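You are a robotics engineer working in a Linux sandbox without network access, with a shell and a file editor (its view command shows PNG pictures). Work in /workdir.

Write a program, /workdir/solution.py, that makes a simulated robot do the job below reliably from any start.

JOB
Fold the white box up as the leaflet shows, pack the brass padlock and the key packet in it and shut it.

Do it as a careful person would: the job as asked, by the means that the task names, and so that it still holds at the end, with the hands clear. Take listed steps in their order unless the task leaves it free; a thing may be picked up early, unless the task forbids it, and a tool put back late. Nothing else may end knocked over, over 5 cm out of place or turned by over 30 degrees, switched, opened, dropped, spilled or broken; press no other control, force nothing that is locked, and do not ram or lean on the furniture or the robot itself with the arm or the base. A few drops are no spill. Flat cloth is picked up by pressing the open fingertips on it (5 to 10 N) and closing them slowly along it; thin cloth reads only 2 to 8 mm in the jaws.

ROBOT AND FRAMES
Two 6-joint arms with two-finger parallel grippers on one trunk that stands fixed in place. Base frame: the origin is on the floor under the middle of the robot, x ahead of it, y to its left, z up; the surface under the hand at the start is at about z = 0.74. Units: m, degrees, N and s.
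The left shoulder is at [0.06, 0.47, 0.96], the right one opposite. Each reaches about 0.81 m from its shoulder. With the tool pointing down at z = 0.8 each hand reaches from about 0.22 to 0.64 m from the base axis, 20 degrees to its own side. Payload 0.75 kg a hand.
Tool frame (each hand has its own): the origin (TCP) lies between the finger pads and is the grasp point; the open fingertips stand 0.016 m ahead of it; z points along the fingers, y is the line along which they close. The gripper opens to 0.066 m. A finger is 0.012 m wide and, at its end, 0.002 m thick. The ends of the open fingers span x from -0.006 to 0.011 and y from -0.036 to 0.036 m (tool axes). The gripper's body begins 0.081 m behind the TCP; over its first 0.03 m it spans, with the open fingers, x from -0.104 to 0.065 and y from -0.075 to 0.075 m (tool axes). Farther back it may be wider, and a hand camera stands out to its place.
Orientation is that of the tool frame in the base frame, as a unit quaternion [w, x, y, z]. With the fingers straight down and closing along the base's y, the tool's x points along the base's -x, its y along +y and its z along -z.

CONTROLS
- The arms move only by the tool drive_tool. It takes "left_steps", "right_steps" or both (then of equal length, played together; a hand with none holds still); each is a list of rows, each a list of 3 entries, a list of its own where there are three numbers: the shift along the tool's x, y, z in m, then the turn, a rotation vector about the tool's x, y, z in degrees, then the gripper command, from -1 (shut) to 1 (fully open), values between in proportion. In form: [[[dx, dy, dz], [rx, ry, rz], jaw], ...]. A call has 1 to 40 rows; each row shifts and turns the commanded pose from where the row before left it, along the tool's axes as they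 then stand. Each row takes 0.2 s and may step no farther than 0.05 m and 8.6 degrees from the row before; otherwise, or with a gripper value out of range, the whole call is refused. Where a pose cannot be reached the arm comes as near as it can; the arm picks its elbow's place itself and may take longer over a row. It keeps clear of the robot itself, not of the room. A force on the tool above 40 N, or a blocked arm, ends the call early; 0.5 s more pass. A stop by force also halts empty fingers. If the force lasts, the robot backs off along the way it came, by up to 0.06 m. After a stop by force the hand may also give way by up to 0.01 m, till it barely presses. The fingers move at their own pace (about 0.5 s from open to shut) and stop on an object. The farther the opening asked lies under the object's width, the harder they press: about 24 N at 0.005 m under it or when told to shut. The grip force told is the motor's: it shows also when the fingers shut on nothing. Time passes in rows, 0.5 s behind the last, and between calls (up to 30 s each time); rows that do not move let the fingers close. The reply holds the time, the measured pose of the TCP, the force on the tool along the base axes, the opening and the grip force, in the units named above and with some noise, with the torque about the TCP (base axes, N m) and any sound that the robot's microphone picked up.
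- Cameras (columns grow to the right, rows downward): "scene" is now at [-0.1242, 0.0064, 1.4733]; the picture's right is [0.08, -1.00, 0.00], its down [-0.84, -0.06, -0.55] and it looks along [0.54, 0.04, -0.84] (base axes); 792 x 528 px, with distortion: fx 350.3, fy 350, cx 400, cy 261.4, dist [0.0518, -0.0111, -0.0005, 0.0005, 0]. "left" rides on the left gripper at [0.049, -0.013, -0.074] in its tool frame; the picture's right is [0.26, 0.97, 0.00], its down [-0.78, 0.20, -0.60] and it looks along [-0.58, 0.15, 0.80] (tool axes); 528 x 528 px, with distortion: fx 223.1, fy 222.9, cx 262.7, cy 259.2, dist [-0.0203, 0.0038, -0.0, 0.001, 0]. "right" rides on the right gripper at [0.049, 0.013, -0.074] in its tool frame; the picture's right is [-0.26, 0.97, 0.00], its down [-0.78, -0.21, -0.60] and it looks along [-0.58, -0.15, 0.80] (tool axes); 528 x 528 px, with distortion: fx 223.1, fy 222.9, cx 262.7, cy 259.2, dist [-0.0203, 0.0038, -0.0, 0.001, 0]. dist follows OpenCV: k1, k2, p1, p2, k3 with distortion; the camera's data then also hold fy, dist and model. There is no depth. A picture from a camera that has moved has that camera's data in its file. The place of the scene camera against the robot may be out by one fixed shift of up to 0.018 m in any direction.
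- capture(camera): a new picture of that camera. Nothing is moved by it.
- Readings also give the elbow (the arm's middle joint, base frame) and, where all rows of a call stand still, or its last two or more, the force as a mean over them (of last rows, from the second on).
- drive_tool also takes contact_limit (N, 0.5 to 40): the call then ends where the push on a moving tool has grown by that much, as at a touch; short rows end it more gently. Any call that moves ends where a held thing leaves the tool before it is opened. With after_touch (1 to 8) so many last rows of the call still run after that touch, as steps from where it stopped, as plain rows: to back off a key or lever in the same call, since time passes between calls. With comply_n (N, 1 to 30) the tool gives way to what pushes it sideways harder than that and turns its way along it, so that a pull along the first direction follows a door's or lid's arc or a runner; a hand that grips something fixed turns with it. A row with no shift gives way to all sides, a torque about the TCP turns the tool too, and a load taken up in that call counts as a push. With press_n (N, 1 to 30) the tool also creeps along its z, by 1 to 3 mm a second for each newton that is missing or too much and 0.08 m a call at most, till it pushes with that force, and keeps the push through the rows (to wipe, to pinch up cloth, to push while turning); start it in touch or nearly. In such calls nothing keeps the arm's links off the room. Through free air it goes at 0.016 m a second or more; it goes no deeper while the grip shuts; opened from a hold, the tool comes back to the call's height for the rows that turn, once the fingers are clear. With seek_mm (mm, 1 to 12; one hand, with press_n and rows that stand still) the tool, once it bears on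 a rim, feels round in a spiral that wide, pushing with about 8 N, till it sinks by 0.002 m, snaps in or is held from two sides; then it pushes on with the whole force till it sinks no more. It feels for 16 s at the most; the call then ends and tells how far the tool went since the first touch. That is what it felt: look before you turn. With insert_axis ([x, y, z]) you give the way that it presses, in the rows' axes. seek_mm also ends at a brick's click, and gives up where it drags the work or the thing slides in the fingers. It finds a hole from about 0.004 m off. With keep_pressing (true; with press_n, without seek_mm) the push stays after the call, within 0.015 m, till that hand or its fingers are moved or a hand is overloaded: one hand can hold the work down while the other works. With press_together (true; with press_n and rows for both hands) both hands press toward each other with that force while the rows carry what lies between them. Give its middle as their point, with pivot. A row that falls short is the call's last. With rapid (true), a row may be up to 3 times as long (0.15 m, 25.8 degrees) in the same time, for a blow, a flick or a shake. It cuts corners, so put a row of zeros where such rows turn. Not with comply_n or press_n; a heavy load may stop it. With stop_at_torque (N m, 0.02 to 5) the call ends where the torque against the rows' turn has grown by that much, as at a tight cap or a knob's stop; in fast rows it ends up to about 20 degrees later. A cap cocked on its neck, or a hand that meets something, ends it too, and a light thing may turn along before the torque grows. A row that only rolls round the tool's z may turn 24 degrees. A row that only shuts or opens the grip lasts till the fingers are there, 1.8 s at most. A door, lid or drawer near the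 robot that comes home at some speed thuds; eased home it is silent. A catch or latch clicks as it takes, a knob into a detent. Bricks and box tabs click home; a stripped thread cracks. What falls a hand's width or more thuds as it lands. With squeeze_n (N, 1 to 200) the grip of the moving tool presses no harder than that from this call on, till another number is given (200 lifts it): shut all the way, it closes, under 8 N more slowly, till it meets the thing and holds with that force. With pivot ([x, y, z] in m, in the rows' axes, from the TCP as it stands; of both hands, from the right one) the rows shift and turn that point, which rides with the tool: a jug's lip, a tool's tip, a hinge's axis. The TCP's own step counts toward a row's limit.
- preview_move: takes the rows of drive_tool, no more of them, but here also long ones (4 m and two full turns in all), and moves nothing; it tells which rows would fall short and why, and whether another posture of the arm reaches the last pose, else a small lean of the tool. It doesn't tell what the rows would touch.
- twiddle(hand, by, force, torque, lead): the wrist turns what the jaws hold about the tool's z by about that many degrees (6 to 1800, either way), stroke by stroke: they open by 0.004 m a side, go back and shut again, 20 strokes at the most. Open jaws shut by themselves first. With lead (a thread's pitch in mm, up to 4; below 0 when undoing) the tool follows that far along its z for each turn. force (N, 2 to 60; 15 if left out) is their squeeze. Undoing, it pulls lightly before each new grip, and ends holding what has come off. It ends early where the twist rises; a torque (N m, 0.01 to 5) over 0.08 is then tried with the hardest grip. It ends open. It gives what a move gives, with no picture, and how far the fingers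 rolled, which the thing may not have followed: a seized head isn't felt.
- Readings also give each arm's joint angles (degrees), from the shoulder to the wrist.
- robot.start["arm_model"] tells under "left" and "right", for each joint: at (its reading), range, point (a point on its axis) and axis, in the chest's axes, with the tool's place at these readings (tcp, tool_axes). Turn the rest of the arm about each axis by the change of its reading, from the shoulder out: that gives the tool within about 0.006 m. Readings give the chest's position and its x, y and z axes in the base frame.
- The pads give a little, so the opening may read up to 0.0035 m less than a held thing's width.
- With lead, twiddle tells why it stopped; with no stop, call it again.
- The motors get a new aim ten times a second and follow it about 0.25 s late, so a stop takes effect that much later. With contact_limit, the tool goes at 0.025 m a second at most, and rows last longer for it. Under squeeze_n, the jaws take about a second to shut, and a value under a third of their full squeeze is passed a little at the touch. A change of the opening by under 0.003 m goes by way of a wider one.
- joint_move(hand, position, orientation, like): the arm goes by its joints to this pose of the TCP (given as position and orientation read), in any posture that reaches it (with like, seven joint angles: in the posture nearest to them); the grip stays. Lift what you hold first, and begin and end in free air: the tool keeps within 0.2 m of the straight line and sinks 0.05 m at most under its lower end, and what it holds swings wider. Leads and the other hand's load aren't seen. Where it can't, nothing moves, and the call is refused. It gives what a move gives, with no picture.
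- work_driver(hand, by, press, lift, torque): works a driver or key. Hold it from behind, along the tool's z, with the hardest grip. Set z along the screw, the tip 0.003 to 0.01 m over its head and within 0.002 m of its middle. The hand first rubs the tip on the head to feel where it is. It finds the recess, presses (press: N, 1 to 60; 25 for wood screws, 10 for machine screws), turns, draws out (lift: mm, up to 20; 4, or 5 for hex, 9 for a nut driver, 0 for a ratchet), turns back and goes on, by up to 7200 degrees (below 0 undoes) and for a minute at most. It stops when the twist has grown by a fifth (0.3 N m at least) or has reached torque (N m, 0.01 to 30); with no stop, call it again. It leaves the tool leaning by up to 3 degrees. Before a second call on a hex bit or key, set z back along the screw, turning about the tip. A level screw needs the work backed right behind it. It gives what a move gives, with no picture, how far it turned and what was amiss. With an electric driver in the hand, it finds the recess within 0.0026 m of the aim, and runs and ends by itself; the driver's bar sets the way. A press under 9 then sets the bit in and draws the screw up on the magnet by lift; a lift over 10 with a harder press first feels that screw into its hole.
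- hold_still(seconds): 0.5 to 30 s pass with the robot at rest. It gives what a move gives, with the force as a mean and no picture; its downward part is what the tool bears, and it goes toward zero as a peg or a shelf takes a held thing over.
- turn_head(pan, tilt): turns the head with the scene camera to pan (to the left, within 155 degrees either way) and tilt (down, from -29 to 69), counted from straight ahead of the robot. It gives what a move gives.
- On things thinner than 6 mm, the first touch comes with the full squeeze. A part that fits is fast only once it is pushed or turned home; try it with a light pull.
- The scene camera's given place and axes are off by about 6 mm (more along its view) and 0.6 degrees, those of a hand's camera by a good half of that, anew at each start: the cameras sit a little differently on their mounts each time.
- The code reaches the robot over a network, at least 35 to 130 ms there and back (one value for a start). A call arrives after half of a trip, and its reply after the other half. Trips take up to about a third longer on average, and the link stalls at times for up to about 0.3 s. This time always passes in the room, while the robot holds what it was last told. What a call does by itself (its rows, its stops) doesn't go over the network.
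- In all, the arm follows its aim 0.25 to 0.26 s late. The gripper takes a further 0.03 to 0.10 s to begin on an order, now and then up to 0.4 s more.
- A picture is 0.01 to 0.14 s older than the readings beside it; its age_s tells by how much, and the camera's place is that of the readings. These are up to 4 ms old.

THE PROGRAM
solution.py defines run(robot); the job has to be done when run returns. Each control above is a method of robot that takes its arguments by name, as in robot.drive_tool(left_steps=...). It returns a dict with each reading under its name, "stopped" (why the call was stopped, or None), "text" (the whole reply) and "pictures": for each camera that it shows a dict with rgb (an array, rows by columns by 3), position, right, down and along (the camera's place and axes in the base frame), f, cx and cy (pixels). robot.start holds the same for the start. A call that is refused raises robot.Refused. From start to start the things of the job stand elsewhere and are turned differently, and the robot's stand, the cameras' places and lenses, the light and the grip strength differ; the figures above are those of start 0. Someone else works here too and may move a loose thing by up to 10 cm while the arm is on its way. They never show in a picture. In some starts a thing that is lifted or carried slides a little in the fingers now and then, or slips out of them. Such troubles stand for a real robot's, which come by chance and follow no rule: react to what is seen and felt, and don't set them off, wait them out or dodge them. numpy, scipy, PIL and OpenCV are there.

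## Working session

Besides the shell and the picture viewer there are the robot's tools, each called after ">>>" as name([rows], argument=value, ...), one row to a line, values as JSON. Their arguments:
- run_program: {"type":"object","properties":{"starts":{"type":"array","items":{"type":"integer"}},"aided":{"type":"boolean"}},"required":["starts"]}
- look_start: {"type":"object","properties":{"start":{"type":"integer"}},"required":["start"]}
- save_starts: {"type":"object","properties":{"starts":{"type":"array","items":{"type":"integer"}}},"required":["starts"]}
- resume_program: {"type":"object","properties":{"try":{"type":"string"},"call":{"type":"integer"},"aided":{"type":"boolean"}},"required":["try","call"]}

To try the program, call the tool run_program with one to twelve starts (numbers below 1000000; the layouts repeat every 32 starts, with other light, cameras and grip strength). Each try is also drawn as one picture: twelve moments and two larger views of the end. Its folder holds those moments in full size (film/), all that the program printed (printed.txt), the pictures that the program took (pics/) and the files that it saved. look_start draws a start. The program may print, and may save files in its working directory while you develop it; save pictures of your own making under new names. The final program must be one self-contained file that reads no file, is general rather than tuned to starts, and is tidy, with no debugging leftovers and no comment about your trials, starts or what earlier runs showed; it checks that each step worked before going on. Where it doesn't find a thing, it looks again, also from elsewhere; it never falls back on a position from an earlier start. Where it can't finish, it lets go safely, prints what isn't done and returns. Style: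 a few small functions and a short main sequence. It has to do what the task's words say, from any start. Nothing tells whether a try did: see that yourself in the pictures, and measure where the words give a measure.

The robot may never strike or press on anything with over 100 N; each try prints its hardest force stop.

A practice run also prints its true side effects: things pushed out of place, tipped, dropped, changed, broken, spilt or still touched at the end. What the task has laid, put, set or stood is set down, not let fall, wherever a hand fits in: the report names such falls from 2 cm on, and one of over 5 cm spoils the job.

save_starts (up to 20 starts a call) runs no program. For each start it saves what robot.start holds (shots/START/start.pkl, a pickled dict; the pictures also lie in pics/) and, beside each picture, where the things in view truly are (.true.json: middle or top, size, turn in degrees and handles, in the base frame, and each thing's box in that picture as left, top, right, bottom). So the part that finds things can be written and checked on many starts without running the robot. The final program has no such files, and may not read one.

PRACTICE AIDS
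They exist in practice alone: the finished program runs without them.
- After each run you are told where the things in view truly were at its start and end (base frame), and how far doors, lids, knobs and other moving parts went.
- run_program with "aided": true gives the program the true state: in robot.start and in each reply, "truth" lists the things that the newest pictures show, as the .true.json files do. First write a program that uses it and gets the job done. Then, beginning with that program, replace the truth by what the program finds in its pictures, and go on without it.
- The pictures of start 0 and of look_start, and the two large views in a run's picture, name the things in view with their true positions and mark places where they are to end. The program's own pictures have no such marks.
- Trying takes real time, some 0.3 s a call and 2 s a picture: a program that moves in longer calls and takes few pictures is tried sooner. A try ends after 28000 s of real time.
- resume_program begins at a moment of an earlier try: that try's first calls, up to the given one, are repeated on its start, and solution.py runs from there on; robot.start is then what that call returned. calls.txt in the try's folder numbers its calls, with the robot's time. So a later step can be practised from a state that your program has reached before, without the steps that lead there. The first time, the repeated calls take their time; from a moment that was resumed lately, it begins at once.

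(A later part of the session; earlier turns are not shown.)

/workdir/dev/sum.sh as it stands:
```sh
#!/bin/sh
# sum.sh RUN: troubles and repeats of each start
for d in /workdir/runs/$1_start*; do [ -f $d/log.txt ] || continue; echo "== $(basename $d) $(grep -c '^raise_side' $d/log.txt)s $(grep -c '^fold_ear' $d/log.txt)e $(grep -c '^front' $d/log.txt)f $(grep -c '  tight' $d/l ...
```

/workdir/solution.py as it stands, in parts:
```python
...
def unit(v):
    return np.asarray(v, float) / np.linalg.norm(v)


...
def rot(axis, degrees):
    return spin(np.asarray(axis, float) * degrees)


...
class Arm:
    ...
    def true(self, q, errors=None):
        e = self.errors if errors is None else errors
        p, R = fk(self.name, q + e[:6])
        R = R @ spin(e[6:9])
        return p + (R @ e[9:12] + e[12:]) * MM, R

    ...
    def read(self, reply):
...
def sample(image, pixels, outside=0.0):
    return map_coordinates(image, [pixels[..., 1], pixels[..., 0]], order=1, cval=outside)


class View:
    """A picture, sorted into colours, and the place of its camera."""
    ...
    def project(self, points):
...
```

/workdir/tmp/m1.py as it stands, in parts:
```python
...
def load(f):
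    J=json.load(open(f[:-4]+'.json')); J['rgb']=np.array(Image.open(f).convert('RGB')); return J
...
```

>>> run_program(starts=[38,67,74,49,51,43,95,60], aided=true)

```text
start 38: the program ran to its end; ended at 873 s after 403 calls; force stops 0; side effects: none; picture: runs/084_start38/film.png
truly, at the start (base frame, m): white box middle [0.529, -0.231, 0.741], turned 167.0 degrees; brass padlock middle [0.58, 0.158, 0.748], turned 39.0 degrees; white box inside top [0.529, -0.233, 0.743], turned 167.0 degrees; key packet middle [0.455, 0.067, 0.748], turned 135.0 degrees; white box right side middle [0.419, -0.206, 0.741], turned to -0.0 degrees (shut 90.0, open 0.0); white box right back ear middle [0.398, -0.302, 0.741], turned to 0.0 degrees (shut 90.0, open 0.0); white box right front ear middle [0.44, -0.111, 0.741], turned to -0.0 degrees (shut 90.0, open 0.0); white box back wall middle [0.508, -0.327, 0.741], turned to -0.0 degrees (shut 90.0, open 0.0); white box right lid wing middle [0.387, -0.399, 0.741], turned to 0.0 degrees (shut 90.0, open 0.0); white box front wall middle [0.551, -0.135, 0.741], turned to -0.0 degrees (shut 90.0, open 0.0); white box wall top middle [0.557, -0.106, 0.741], turned to -0.0 degrees (shut 90.0, open 0.0); white box inner wall middle [0.564, -0.077, 0.741], turned to -0.0 degrees (shut 90.0, open 0.0); white box lid middle [0.488, -0.418, 0.741], turned to 0.0 degrees (shut 90.0, open 0.0); white box left side middle [0.64, -0.256, 0.741], turned to -0.0 degrees (shut 90.0, open 0.0); white box left back ear middle [0.618, -0.351, 0.741], turned to 0.0 degrees (shut 90.0, open 0.0); white box left front ear middle [0.661, -0.16, 0.741], turned to -0.0 degrees (shut 90.0, open 0.0)
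truly, at the end (base frame, m): lever key middle [0.466, 0.527, 0.781], turned -90.0 degrees; deadbolt middle [0.464, 0.693, 0.749], turned -86.0 degrees; lock cover middle [0.563, 0.663, 0.747], turned -93.0 degrees; white box wall top middle [0.435, 0.114, 0.794], turned to 90.6 degrees (shut 90.0, open 0.0); white box front wall middle [0.435, 0.117, 0.768], turned to 89.5 degrees (shut 90.0, open 0.0)
truly, parts that move: white box right side turns from 90 (shut) to 0 (open) degrees: -0 at the start, -0 to 152.6 on the way, 89.7 at the end; white box right back ear turns from 90 (shut) to 0 (open) degrees: 0 at the start, -50.7 to 159.3 on the way, 89.5 at the end; white box right front ear turns from 90 (shut) to 0 (open) degrees: -0 at the start, -50.7 to 159.2 on the way, 89.6 at the end; white box back wall turns from 90 (shut) to 0 (open) degrees: -0 at the start, -0.6 to 90.5 on the way, 87.8 at the end; white box right lid wing turns from 90 (shut) to 0 (open) degrees: 0 at the start, 0 to 162.2 on the way, 94.3 at the end; white box front wall turns from 90 (shut) to 0 (open) degrees: -0 at the start, -0.1 to 90 on the way, 89.5 at the end; white box wall top turns from 90 (shut) to 0 (open) degrees: -0 at the start, -0.2 to 90.6 on the way, 90.6 at the end; white box inner wall turns from 90 (shut) to 0 (open) degrees: -0 at the start, -0.2 to 109.3 on the way, 88.6 at the end
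END t873 box 436 45 181  R=90 L=90 rf=90 lf=90 rb=90 lb=90 F=90 T=91 I=89 B=88 lid=95 rw=94 lw=94 flap=85

start 67: the program ran to its end; ended at 946 s after 437 calls; force stops 0; side effects: none; picture: runs/084_start67/film.png
truly, at the start (base frame, m): white box middle [0.465, -0.177, 0.741], turned -12.0 degrees; brass padlock middle [0.383, 0.188, 0.748], turned -121.0 degrees; white box inside top [0.465, -0.176, 0.743], turned -12.0 degrees; key packet middle [0.607, 0.177, 0.748], turned -143.0 degrees; white box left side middle [0.354, -0.154, 0.741], turned to -0.0 degrees (shut 90.0, open 0.0); white box left back ear middle [0.375, -0.058, 0.741], turned to 0.0 degrees (shut 90.0, open 0.0); white box left front ear middle [0.334, -0.249, 0.741], turned to -0.0 degrees (shut 90.0, open 0.0); deadbolt middle [0.414, 0.693, 0.749], turned -86.0 degrees; cover screw middle [0.413, 0.583, 0.765], turned 90.0 degrees; white box back wall middle [0.485, -0.081, 0.741], turned to -0.0 degrees (shut 90.0, open 0.0); white box left lid wing middle [0.405, 0.034, 0.741], turned to 0.0 degrees (shut 90.0, open 0.0); lever key middle [0.416, 0.527, 0.781], turned -90.0 degrees; cover screw middle [0.413, 0.557, 0.765], turned 90.0 degrees; keyhole curtain middle [0.476, 0.772, 0.749], turned -65.0 degrees; white box front wall middle [0.445, -0.273, 0.741], turned to -0.0 degrees (shut 90.0, open 0.0); white box wall top middle [0.439, -0.303, 0.741], turned to -0.0 degrees (shut 90.0, open 0.0)
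truly, at the end (base frame, m): white box middle [0.405, -0.05, 0.741], turned -2.0 degrees; lever key middle [0.416, 0.527, 0.781], turned -90.0 degrees; deadbolt middle [0.414, 0.693, 0.749], turned -86.0 degrees; lock cover middle [0.513, 0.663, 0.747], turned -93.0 degrees; keyhole curtain middle [0.476, 0.772, 0.749], turned -65.0 degrees; white box wall top middle [0.403, -0.118, 0.794], turned to 91.7 degrees (shut 90.0, open 0.0); white box front wall middle [0.403, -0.121, 0.768], turned to 89.5 degrees (shut 90.0, open 0.0); white box inner wall middle [0.403, -0.114, 0.768], turned to 87.5 degrees (shut 90.0, open 0.0)
truly, parts that move: white box left side turns from 90 (shut) to 0 (open) degrees: -0 at the start, -0 to 148 on the way, 89.6 at the end; white box left back ear turns from 90 (shut) to 0 (open) degrees: 0 at the start, -36.1 to 158.2 on the way, 89.5 at the end; white box left front ear turns from 90 (shut) to 0 (open) degrees: -0 at the start, -32.9 to 160.1 on the way, 89.6 at the end; white box back wall turns from 90 (shut) to 0 (open) degrees: -0 at the start, -0.3 to 90.5 on the way, 87.7 at the end; white box left lid wing turns from 90 (shut) to 0 (open) degrees: 0 at the start, 0 to 159.7 on the way, 93.4 at the end; white box front wall turns from 90 (shut) to 0 (open) degrees: -0 at the start, -0.1 to 90 on the way, 89.5 at the end; white box wall top turns from 90 (shut) to 0 (open) degrees: -0 at the start, -0.1 to 91.9 on the way, 91.7 at the end; white box lid turns from 90 (shut) to 0 (open) degrees: 0 at the start, -0.3 to 93.3 on the way, 93.3 at the end
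END t946 box 405 -50 358  R=90 L=90 rf=90 lf=90 rb=90 lb=90 F=90 T=92 I=88 B=88 lid=93 rw=93 lw=93 flap=86

start 74: the program ran to its end; ended at 853 s after 386 calls; force stops 0; side effects: none; picture: runs/084_start74/film.png
truly, at the start (base frame, m): white box middle [0.364, -0.126, 0.741], turned -17.0 degrees; brass padlock middle [0.559, 0.128, 0.748], turned -108.0 degrees; white box inside top [0.364, -0.125, 0.743], turned -17.0 degrees; key packet middle [0.355, 0.209, 0.748], turned 56.0 degrees; white box front wall middle [0.335, -0.22, 0.741], turned to -0.0 degrees (shut 90.0, open 0.0); white box right side middle [0.472, -0.159, 0.741], turned to -0.0 degrees (shut 90.0, open 0.0); white box lid flap middle [0.445, 0.141, 0.741], turned to 0.0 degrees (shut 90.0, open 0.0); white box wall top middle [0.326, -0.249, 0.741], turned to -0.0 degrees (shut 90.0, open 0.0); white box left lid wing middle [0.323, 0.089, 0.741], turned to 0.0 degrees (shut 90.0, open 0.0); white box back wall middle [0.392, -0.032, 0.741], turned to -0.0 degrees (shut 90.0, open 0.0); white box right front ear middle [0.443, -0.253, 0.741], turned to -0.0 degrees (shut 90.0, open 0.0); white box lid middle [0.419, 0.057, 0.741], turned to 0.0 degrees (shut 90.0, open 0.0); white box left side middle [0.255, -0.094, 0.741], turned to -0.0 degrees (shut 90.0, open 0.0); white box right back ear middle [0.5, -0.066, 0.741], turned to 0.0 degrees (shut 90.0, open 0.0); white box inner wall middle [0.318, -0.277, 0.741], turned to -0.0 degrees (shut 90.0, open 0.0); white box left front ear middle [0.227, -0.187, 0.741], turned to -0.0 degrees (shut 90.0, open 0.0)
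truly, at the end (base frame, m): white box middle [0.383, -0.043, 0.741], turned -1.0 degrees; lever key middle [0.316, 0.527, 0.781], turned -90.0 degrees; lock cover middle [0.413, 0.663, 0.747], turned -93.0 degrees; deadbolt middle [0.314, 0.693, 0.749], turned -86.0 degrees; keyhole curtain middle [0.376, 0.772, 0.749], turned -65.0 degrees; yellow screwdriver middle [0.513, 0.698, 0.755], turned -88.0 degrees; white box wall top middle [0.382, -0.111, 0.795], turned to 90.1 degrees (shut 90.0, open 0.0); white box front wall middle [0.382, -0.115, 0.768], turned to 89.5 degrees (shut 90.0, open 0.0); white box inner wall middle [0.382, -0.108, 0.768], turned to 89.1 degrees (shut 90.0, open 0.0)
truly, parts that move: white box front wall turns from 90 (shut) to 0 (open) degrees: -0 at the start, -0.1 to 90.5 on the way, 89.5 at the end; white box right side turns from 90 (shut) to 0 (open) degrees: -0 at the start, -0 to 158.3 on the way, 90.4 at the end; white box lid flap turns from 90 (shut) to 0 (open) degrees: 0 at the start, 0 to 115.6 on the way, 84.9 at the end; white box wall top turns from 90 (shut) to 0 (open) degrees: -0 at the start, -0.1 to 90.2 on the way, 90.1 at the end; white box left lid wing turns from 90 (shut) to 0 (open) degrees: 0 at the start, 0 to 159.2 on the way, 92.5 at the end; white box back wall turns from 90 (shut) to 0 (open) degrees: -0 at the start, -0.5 to 90.6 on the way, 87.8 at the end; white box right front ear turns from 90 (shut) to 0 (open) degrees: -0 at the start, -64.9 to 159.9 on the way, 89.6 at the end; white box lid turns from 90 (shut) to 0 (open) degrees: 0 at the start, -0.3 to 94.8 on the way, 94.8 at the end
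END t853 box 383 -43 359  R=90 L=90 rf=90 lf=90 rb=90 lb=90 F=90 T=90 I=89 B=88 lid=95 rw=93 lw=92 flap=85

start 49: the program ran to its end; ended at 821 s after 386 calls; force stops 0; side effects: none; picture: runs/084_start49/film.png
truly, at the start (base frame, m): white box middle [0.418, -0.183, 0.741], turned 177.0 degrees; brass padlock middle [0.689, 0.159, 0.748], turned -19.0 degrees; white box inside top [0.418, -0.184, 0.743], turned 177.0 degrees; key packet middle [0.468, 0.24, 0.748], turned 75.0 degrees; lever key middle [0.416, 0.577, 0.781], turned -90.0 degrees; deadbolt middle [0.414, 0.743, 0.749], turned -86.0 degrees; white box right side middle [0.305, -0.178, 0.741], turned to -0.0 degrees (shut 90.0, open 0.0); white box right front ear middle [0.31, -0.08, 0.741], turned to -0.0 degrees (shut 90.0, open 0.0); keyhole curtain middle [0.476, 0.822, 0.749], turned -65.0 degrees; lock cover middle [0.513, 0.713, 0.747], turned -93.0 degrees; white box front wall middle [0.423, -0.085, 0.741], turned to -0.0 degrees (shut 90.0, open 0.0); white box right back ear middle [0.301, -0.275, 0.741], turned to 0.0 degrees (shut 90.0, open 0.0); white box wall top middle [0.424, -0.055, 0.741], turned to -0.0 degrees (shut 90.0, open 0.0); white box inner wall middle [0.426, -0.025, 0.741], turned to -0.0 degrees (shut 90.0, open 0.0); white box back wall middle [0.414, -0.281, 0.741], turned to -0.0 degrees (shut 90.0, open 0.0); lock case middle [0.453, 0.948, 0.76], turned -90.0 degrees
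truly, at the end (base frame, m): white box middle [0.402, 0.038, 0.741], turned 179.0 degrees; lever key middle [0.416, 0.577, 0.781], turned -90.0 degrees; deadbolt middle [0.414, 0.743, 0.749], turned -86.0 degrees; lock cover middle [0.513, 0.713, 0.747], turned -93.0 degrees; white box wall top middle [0.403, 0.107, 0.795], turned to 89.4 degrees (shut 90.0, open 0.0); white box front wall middle [0.403, 0.11, 0.768], turned to 89.5 degrees (shut 90.0, open 0.0); white box inner wall middle [0.403, 0.103, 0.768], turned to 89.9 degrees (shut 90.0, open 0.0)
truly, parts that move: white box right side turns from 90 (shut) to 0 (open) degrees: -0 at the start, -0 to 156.2 on the way, 90.3 at the end; white box right front ear turns from 90 (shut) to 0 (open) degrees: -0 at the start, -63.2 to 162.5 on the way, 89.6 at the end; white box front wall turns from 90 (shut) to 0 (open) degrees: -0 at the start, -0.1 to 90.5 on the way, 89.5 at the end; white box right back ear turns from 90 (shut) to 0 (open) degrees: 0 at the start, -60.7 to 164.1 on the way, 89.5 at the end; white box wall top turns from 90 (shut) to 0 (open) degrees: -0 at the start, -0 to 89.4 on the way, 89.4 at the end; white box inner wall turns from 90 (shut) to 0 (open) degrees: -0 at the start, -0 to 110.2 on the way, 89.9 at the end; white box back wall turns from 90 (shut) to 0 (open) degrees: -0 at the start, -0.4 to 90.5 on the way, 87.7 at the end; white box left side turns from 90 (shut) to 0 (open) degrees: -0 at the start, -0 to 150.8 on the way, 90.3 at the end
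END t821 box 402 38 179  R=90 L=90 rf=90 lf=90 rb=90 lb=90 F=90 T=89 I=90 B=88 lid=94 rw=93 lw=94 flap=86

start 51: the program ran to its end; ended at 799 s after 376 calls; force stops 0; side effects: none; picture: runs/084_start51/film.png
truly, at the start (base frame, m): white box middle [0.34, -0.151, 0.741], turned -173.0 degrees; brass padlock middle [0.532, 0.08, 0.748], turned 4.0 degrees; white box inside top [0.34, -0.152, 0.743], turned -173.0 degrees; key packet middle [0.4, 0.183, 0.748], turned 118.0 degrees; white box front wall middle [0.328, -0.053, 0.741], turned to -0.0 degrees (shut 90.0, open 0.0); white box right side middle [0.227, -0.164, 0.741], turned to -0.0 degrees (shut 90.0, open 0.0); white box wall top middle [0.325, -0.023, 0.741], turned to -0.0 degrees (shut 90.0, open 0.0); white box back wall middle [0.351, -0.248, 0.741], turned to -0.0 degrees (shut 90.0, open 0.0); white box left side middle [0.452, -0.138, 0.741], turned to -0.0 degrees (shut 90.0, open 0.0); white box right front ear middle [0.216, -0.067, 0.741], turned to -0.0 degrees (shut 90.0, open 0.0); white box inner wall middle [0.322, 0.006, 0.741], turned to -0.0 degrees (shut 90.0, open 0.0); white box left front ear middle [0.441, -0.041, 0.741], turned to -0.0 degrees (shut 90.0, open 0.0); white box right back ear middle [0.239, -0.261, 0.741], turned to 0.0 degrees (shut 90.0, open 0.0); white box left back ear middle [0.463, -0.235, 0.741], turned to 0.0 degrees (shut 90.0, open 0.0); white box lid middle [0.362, -0.341, 0.741], turned to -0.0 degrees (shut 90.0, open 0.0); white box right lid wing middle [0.261, -0.356, 0.741], turned to 0.0 degrees (shut 90.0, open 0.0)
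truly, at the end (base frame, m): lever key middle [0.316, 0.527, 0.781], turned -90.0 degrees; lock cover middle [0.413, 0.663, 0.747], turned -93.0 degrees; deadbolt middle [0.314, 0.693, 0.749], turned -86.0 degrees; keyhole curtain middle [0.376, 0.772, 0.749], turned -65.0 degrees; yellow screwdriver middle [0.513, 0.698, 0.755], turned -88.0 degrees; white box wall top middle [0.385, 0.114, 0.794], turned to 93.8 degrees (shut 90.0, open 0.0); white box front wall middle [0.385, 0.117, 0.768], turned to 89.5 degrees (shut 90.0, open 0.0); white box inner wall middle [0.385, 0.11, 0.768], turned to 85.4 degrees (shut 90.0, open 0.0); white box lid flap middle [0.385, 0.105, 0.769], turned to 86.0 degrees (shut 90.0, open 0.0)
truly, parts that move: white box front wall turns from 90 (shut) to 0 (open) degrees: -0 at the start, -0.1 to 90.5 on the way, 89.5 at the end; white box right side turns from 90 (shut) to 0 (open) degrees: -0 at the start, -0 to 157 on the way, 90 at the end; white box wall top turns from 90 (shut) to 0 (open) degrees: -0 at the start, -0.1 to 94 on the way, 93.8 at the end; white box back wall turns from 90 (shut) to 0 (open) degrees: -0 at the start, -0.3 to 90.5 on the way, 87.7 at the end; white box left side turns from 90 (shut) to 0 (open) degrees: -0 at the start, -0 to 150.7 on the way, 90 at the end; white box right front ear turns from 90 (shut) to 0 (open) degrees: -0 at the start, -65.8 to 158.6 on the way, 89.6 at the end; white box inner wall turns from 90 (shut) to 0 (open) degrees: -0 at the start, -0.1 to 109.4 on the way, 85.4 at the end; white box left front ear turns from 90 (shut) to 0 (open) degrees: -0 at the start, -44.3 to 159.9 on the way, 89.6 at the end
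END t799 box 386 45 181  R=90 L=90 rf=90 lf=90 rb=90 lb=90 F=90 T=94 I=85 B=88 lid=94 rw=93 lw=95 flap=86

start 43: the program ran to its end; ended at 831 s after 384 calls; force stops 0; side effects: none; picture: runs/084_start43/film.png
truly, at the start (base frame, m): white box middle [0.397, -0.213, 0.741], turned 168.0 degrees; brass padlock middle [0.373, 0.113, 0.748], turned 64.0 degrees; white box inside top [0.396, -0.214, 0.743], turned 168.0 degrees; key packet middle [0.581, 0.035, 0.748], turned 41.0 degrees; deadbolt middle [0.364, 0.643, 0.749], turned -86.0 degrees; cover screw middle [0.363, 0.533, 0.765], turned 90.0 degrees; keyhole curtain middle [0.426, 0.722, 0.749], turned -65.0 degrees; lock cover middle [0.463, 0.613, 0.747], turned -93.0 degrees; cover screw middle [0.363, 0.507, 0.765], turned 90.0 degrees; white box back wall middle [0.377, -0.309, 0.741], turned to -0.0 degrees (shut 90.0, open 0.0); lever key middle [0.366, 0.477, 0.781], turned -90.0 degrees; white box left side middle [0.508, -0.236, 0.741], turned to -0.0 degrees (shut 90.0, open 0.0); white box left back ear middle [0.487, -0.331, 0.741], turned to 0.0 degrees (shut 90.0, open 0.0); white box front wall middle [0.417, -0.116, 0.741], turned to -0.0 degrees (shut 90.0, open 0.0); white box lid middle [0.357, -0.4, 0.741], turned to -0.0 degrees (shut 90.0, open 0.0); white box right side middle [0.286, -0.189, 0.741], turned to -0.0 degrees (shut 90.0, open 0.0)
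truly, at the end (base frame, m): lever key middle [0.366, 0.477, 0.781], turned -90.0 degrees; deadbolt middle [0.364, 0.643, 0.749], turned -86.0 degrees; lock cover middle [0.463, 0.613, 0.747], turned -93.0 degrees; keyhole curtain middle [0.426, 0.722, 0.749], turned -65.0 degrees; yellow screwdriver middle [0.563, 0.648, 0.755], turned -88.0 degrees; white box wall top middle [0.39, 0.114, 0.795], turned to 89.9 degrees (shut 90.0, open 0.0); white box front wall middle [0.389, 0.117, 0.768], turned to 89.5 degrees (shut 90.0, open 0.0); white box inner wall middle [0.39, 0.11, 0.768], turned to 89.4 degrees (shut 90.0, open 0.0); white box lid flap middle [0.39, 0.105, 0.77], turned to 86.4 degrees (shut 90.0, open 0.0)
truly, parts that move: white box back wall turns from 90 (shut) to 0 (open) degrees: -0 at the start, -0.8 to 90.6 on the way, 87.7 at the end; white box left side turns from 90 (shut) to 0 (open) degrees: -0 at the start, -0 to 150.6 on the way, 90.1 at the end; white box left back ear turns from 90 (shut) to 0 (open) degrees: 0 at the start, -39.3 to 158.6 on the way, 89.5 at the end; white box front wall turns from 90 (shut) to 0 (open) degrees: -0 at the start, -0.1 to 90.5 on the way, 89.5 at the end; white box lid turns from 90 (shut) to 0 (open) degrees: -0 at the start, -0.2 to 93.4 on the way, 93.4 at the end; white box right side turns from 90 (shut) to 0 (open) degrees: -0 at the start, -0 to 155.6 on the way, 90.3 at the end; white box right back ear turns from 90 (shut) to 0 (open) degrees: 0 at the start, -61.1 to 164.3 on the way, 89.5 at the end; white box left lid wing turns from 90 (shut) to 0 (open) degrees: 0 at the start, 0 to 163.1 on the way, 95.1 at the end
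END t831 box 391 45 181  R=90 L=90 rf=90 lf=90 rb=90 lb=90 F=90 T=90 I=89 B=88 lid=93 rw=93 lw=95 flap=86

start 95: the program ran to its end; ended at 756 s after 355 calls; force stops 0; side effects: none; picture: runs/084_start95/film.png
truly, at the start (base frame, m): white box middle [0.387, 0.004, 0.741], turned 163.0 degrees; brass padlock middle [0.308, 0.218, 0.748], turned -47.0 degrees; white box inside top [0.387, 0.002, 0.743], turned 163.0 degrees; key packet middle [0.538, 0.212, 0.748], turned -152.0 degrees; lever key middle [0.316, 0.527, 0.781], turned -90.0 degrees; white box right back ear middle [0.25, -0.056, 0.741], turned to 0.0 degrees (shut 90.0, open 0.0); white box inner wall middle [0.433, 0.154, 0.741], turned to -0.0 degrees (shut 90.0, open 0.0); white box right side middle [0.279, 0.037, 0.741], turned to -0.0 degrees (shut 90.0, open 0.0); white box back wall middle [0.358, -0.09, 0.741], turned to -0.0 degrees (shut 90.0, open 0.0); white box wall top middle [0.425, 0.126, 0.741], turned to -0.0 degrees (shut 90.0, open 0.0); white box right lid wing middle [0.232, -0.152, 0.741], turned to 0.0 degrees (shut 90.0, open 0.0); cover screw middle [0.313, 0.557, 0.765], turned 90.0 degrees; white box right front ear middle [0.308, 0.13, 0.741], turned to -0.0 degrees (shut 90.0, open 0.0); white box lid middle [0.331, -0.179, 0.741], turned to 0.0 degrees (shut 90.0, open 0.0); white box front wall middle [0.416, 0.098, 0.741], turned to -0.0 degrees (shut 90.0, open 0.0); cover screw middle [0.313, 0.583, 0.765], turned 90.0 degrees
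truly, at the end (base frame, m): lever key middle [0.316, 0.527, 0.781], turned -90.0 degrees; cover screw middle [0.313, 0.557, 0.765], turned 90.0 degrees; cover screw middle [0.313, 0.583, 0.765], turned 90.0 degrees; lock cover middle [0.413, 0.663, 0.747], turned -93.0 degrees; deadbolt middle [0.314, 0.693, 0.749], turned -86.0 degrees; keyhole curtain middle [0.376, 0.772, 0.749], turned -65.0 degrees; yellow screwdriver middle [0.513, 0.698, 0.755], turned -88.0 degrees; white box wall top middle [0.379, 0.114, 0.794], turned to 90.5 degrees (shut 90.0, open 0.0); white box front wall middle [0.379, 0.117, 0.768], turned to 89.5 degrees (shut 90.0, open 0.0); white box inner wall middle [0.379, 0.11, 0.768], turned to 88.7 degrees (shut 90.0, open 0.0); white box lid flap middle [0.379, 0.106, 0.767], turned to 85.2 degrees (shut 90.0, open 0.0)
truly, parts that move: white box right back ear turns from 90 (shut) to 0 (open) degrees: 0 at the start, -73.7 to 160.2 on the way, 89.5 at the end; white box inner wall turns from 90 (shut) to 0 (open) degrees: -0 at the start, -0.3 to 110.4 on the way, 88.7 at the end; white box right side turns from 90 (shut) to 0 (open) degrees: -0 at the start, -0 to 159.5 on the way, 90.3 at the end; white box back wall turns from 90 (shut) to 0 (open) degrees: -0 at the start, -0.3 to 90.6 on the way, 87.8 at the end; white box wall top turns from 90 (shut) to 0 (open) degrees: -0 at the start, -0.2 to 90.7 on the way, 90.5 at the end; white box right lid wing turns from 90 (shut) to 0 (open) degrees: 0 at the start, 0 to 159.8 on the way, 93.2 at the end; white box right front ear turns from 90 (shut) to 0 (open) degrees: -0 at the start, -73.8 to 158.8 on the way, 89.6 at the end; white box lid turns from 90 (shut) to 0 (open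) degrees: 0 at the start, -0.3 to 94.5 on the way, 94.5 at the end
END t756 box 380 45 181  R=90 L=90 rf=90 lf=90 rb=90 lb=90 F=90 T=90 I=89 B=88 lid=94 rw=93 lw=95 flap=85

start 60: the program ran to its end; ended at 806 s after 356 calls; force stops 0; side effects: none; picture: runs/084_start60/film.png
truly, at the start (base frame, m): white box middle [0.458, -0.101, 0.741], turned 145.0 degrees; brass padlock middle [0.375, 0.15, 0.748], turned 142.0 degrees; white box inside top [0.457, -0.103, 0.743], turned 145.0 degrees; key packet middle [0.563, 0.188, 0.748], turned -142.0 degrees; deadbolt middle [0.414, 0.693, 0.749], turned -86.0 degrees; cover screw middle [0.413, 0.583, 0.765], turned 90.0 degrees; white box right back ear middle [0.309, -0.116, 0.741], turned to 0.0 degrees (shut 90.0, open 0.0); white box right lid wing middle [0.263, -0.202, 0.741], turned to 0.0 degrees (shut 90.0, open 0.0); cover screw middle [0.413, 0.557, 0.765], turned 90.0 degrees; lever key middle [0.416, 0.527, 0.781], turned -90.0 degrees; white box back wall middle [0.401, -0.182, 0.741], turned to -0.0 degrees (shut 90.0, open 0.0); keyhole curtain middle [0.476, 0.772, 0.749], turned -65.0 degrees; white box lid middle [0.348, -0.258, 0.741], turned to -0.0 degrees (shut 90.0, open 0.0); white box right side middle [0.365, -0.036, 0.741], turned to -0.0 degrees (shut 90.0, open 0.0); lock cover middle [0.513, 0.663, 0.747], turned -93.0 degrees; lock case middle [0.453, 0.898, 0.76], turned -90.0 degrees
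truly, at the end (base frame, m): lever key middle [0.416, 0.527, 0.781], turned -90.0 degrees; deadbolt middle [0.414, 0.693, 0.749], turned -86.0 degrees; lock cover middle [0.513, 0.663, 0.747], turned -93.0 degrees; keyhole curtain middle [0.476, 0.772, 0.749], turned -65.0 degrees; white box wall top middle [0.4, 0.104, 0.794], turned to 90.8 degrees (shut 90.0, open 0.0); white box front wall middle [0.4, 0.107, 0.768], turned to 89.5 degrees (shut 90.0, open 0.0); white box inner wall middle [0.4, 0.1, 0.768], turned to 88.5 degrees (shut 90.0, open 0.0); yellow screwdriver middle [0.613, 0.698, 0.755], turned -88.0 degrees
truly, parts that move: white box right back ear turns from 90 (shut) to 0 (open) degrees: 0 at the start, -69.8 to 164 on the way, 89.5 at the end; white box right lid wing turns from 90 (shut) to 0 (open) degrees: 0 at the start, 0 to 160.4 on the way, 93.8 at the end; white box back wall turns from 90 (shut) to 0 (open) degrees: -0 at the start, -0.6 to 90.6 on the way, 87.7 at the end; white box lid turns from 90 (shut) to 0 (open) degrees: -0 at the start, -0.2 to 93.2 on the way, 93.2 at the end; white box right side turns from 90 (shut) to 0 (open) degrees: -0 at the start, -0 to 158.3 on the way, 90.4 at the end; white box lid flap turns from 90 (shut) to 0 (open) degrees: 0 at the start, 0 to 114.3 on the way, 86.6 at the end; white box left lid wing turns from 90 (shut) to 0 (open) degrees: 0 at the start, 0 to 163.9 on the way, 95.6 at the end; white box left back ear turns from 90 (shut) to 0 (open) degrees: 0 at the start, -42.5 to 162.2 on the way, 89.5 at the end
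END t806 box 399 36 179  R=90 L=91 rf=90 lf=90 rb=90 lb=90 F=90 T=91 I=88 B=88 lid=93 rw=94 lw=96 flap=87
```

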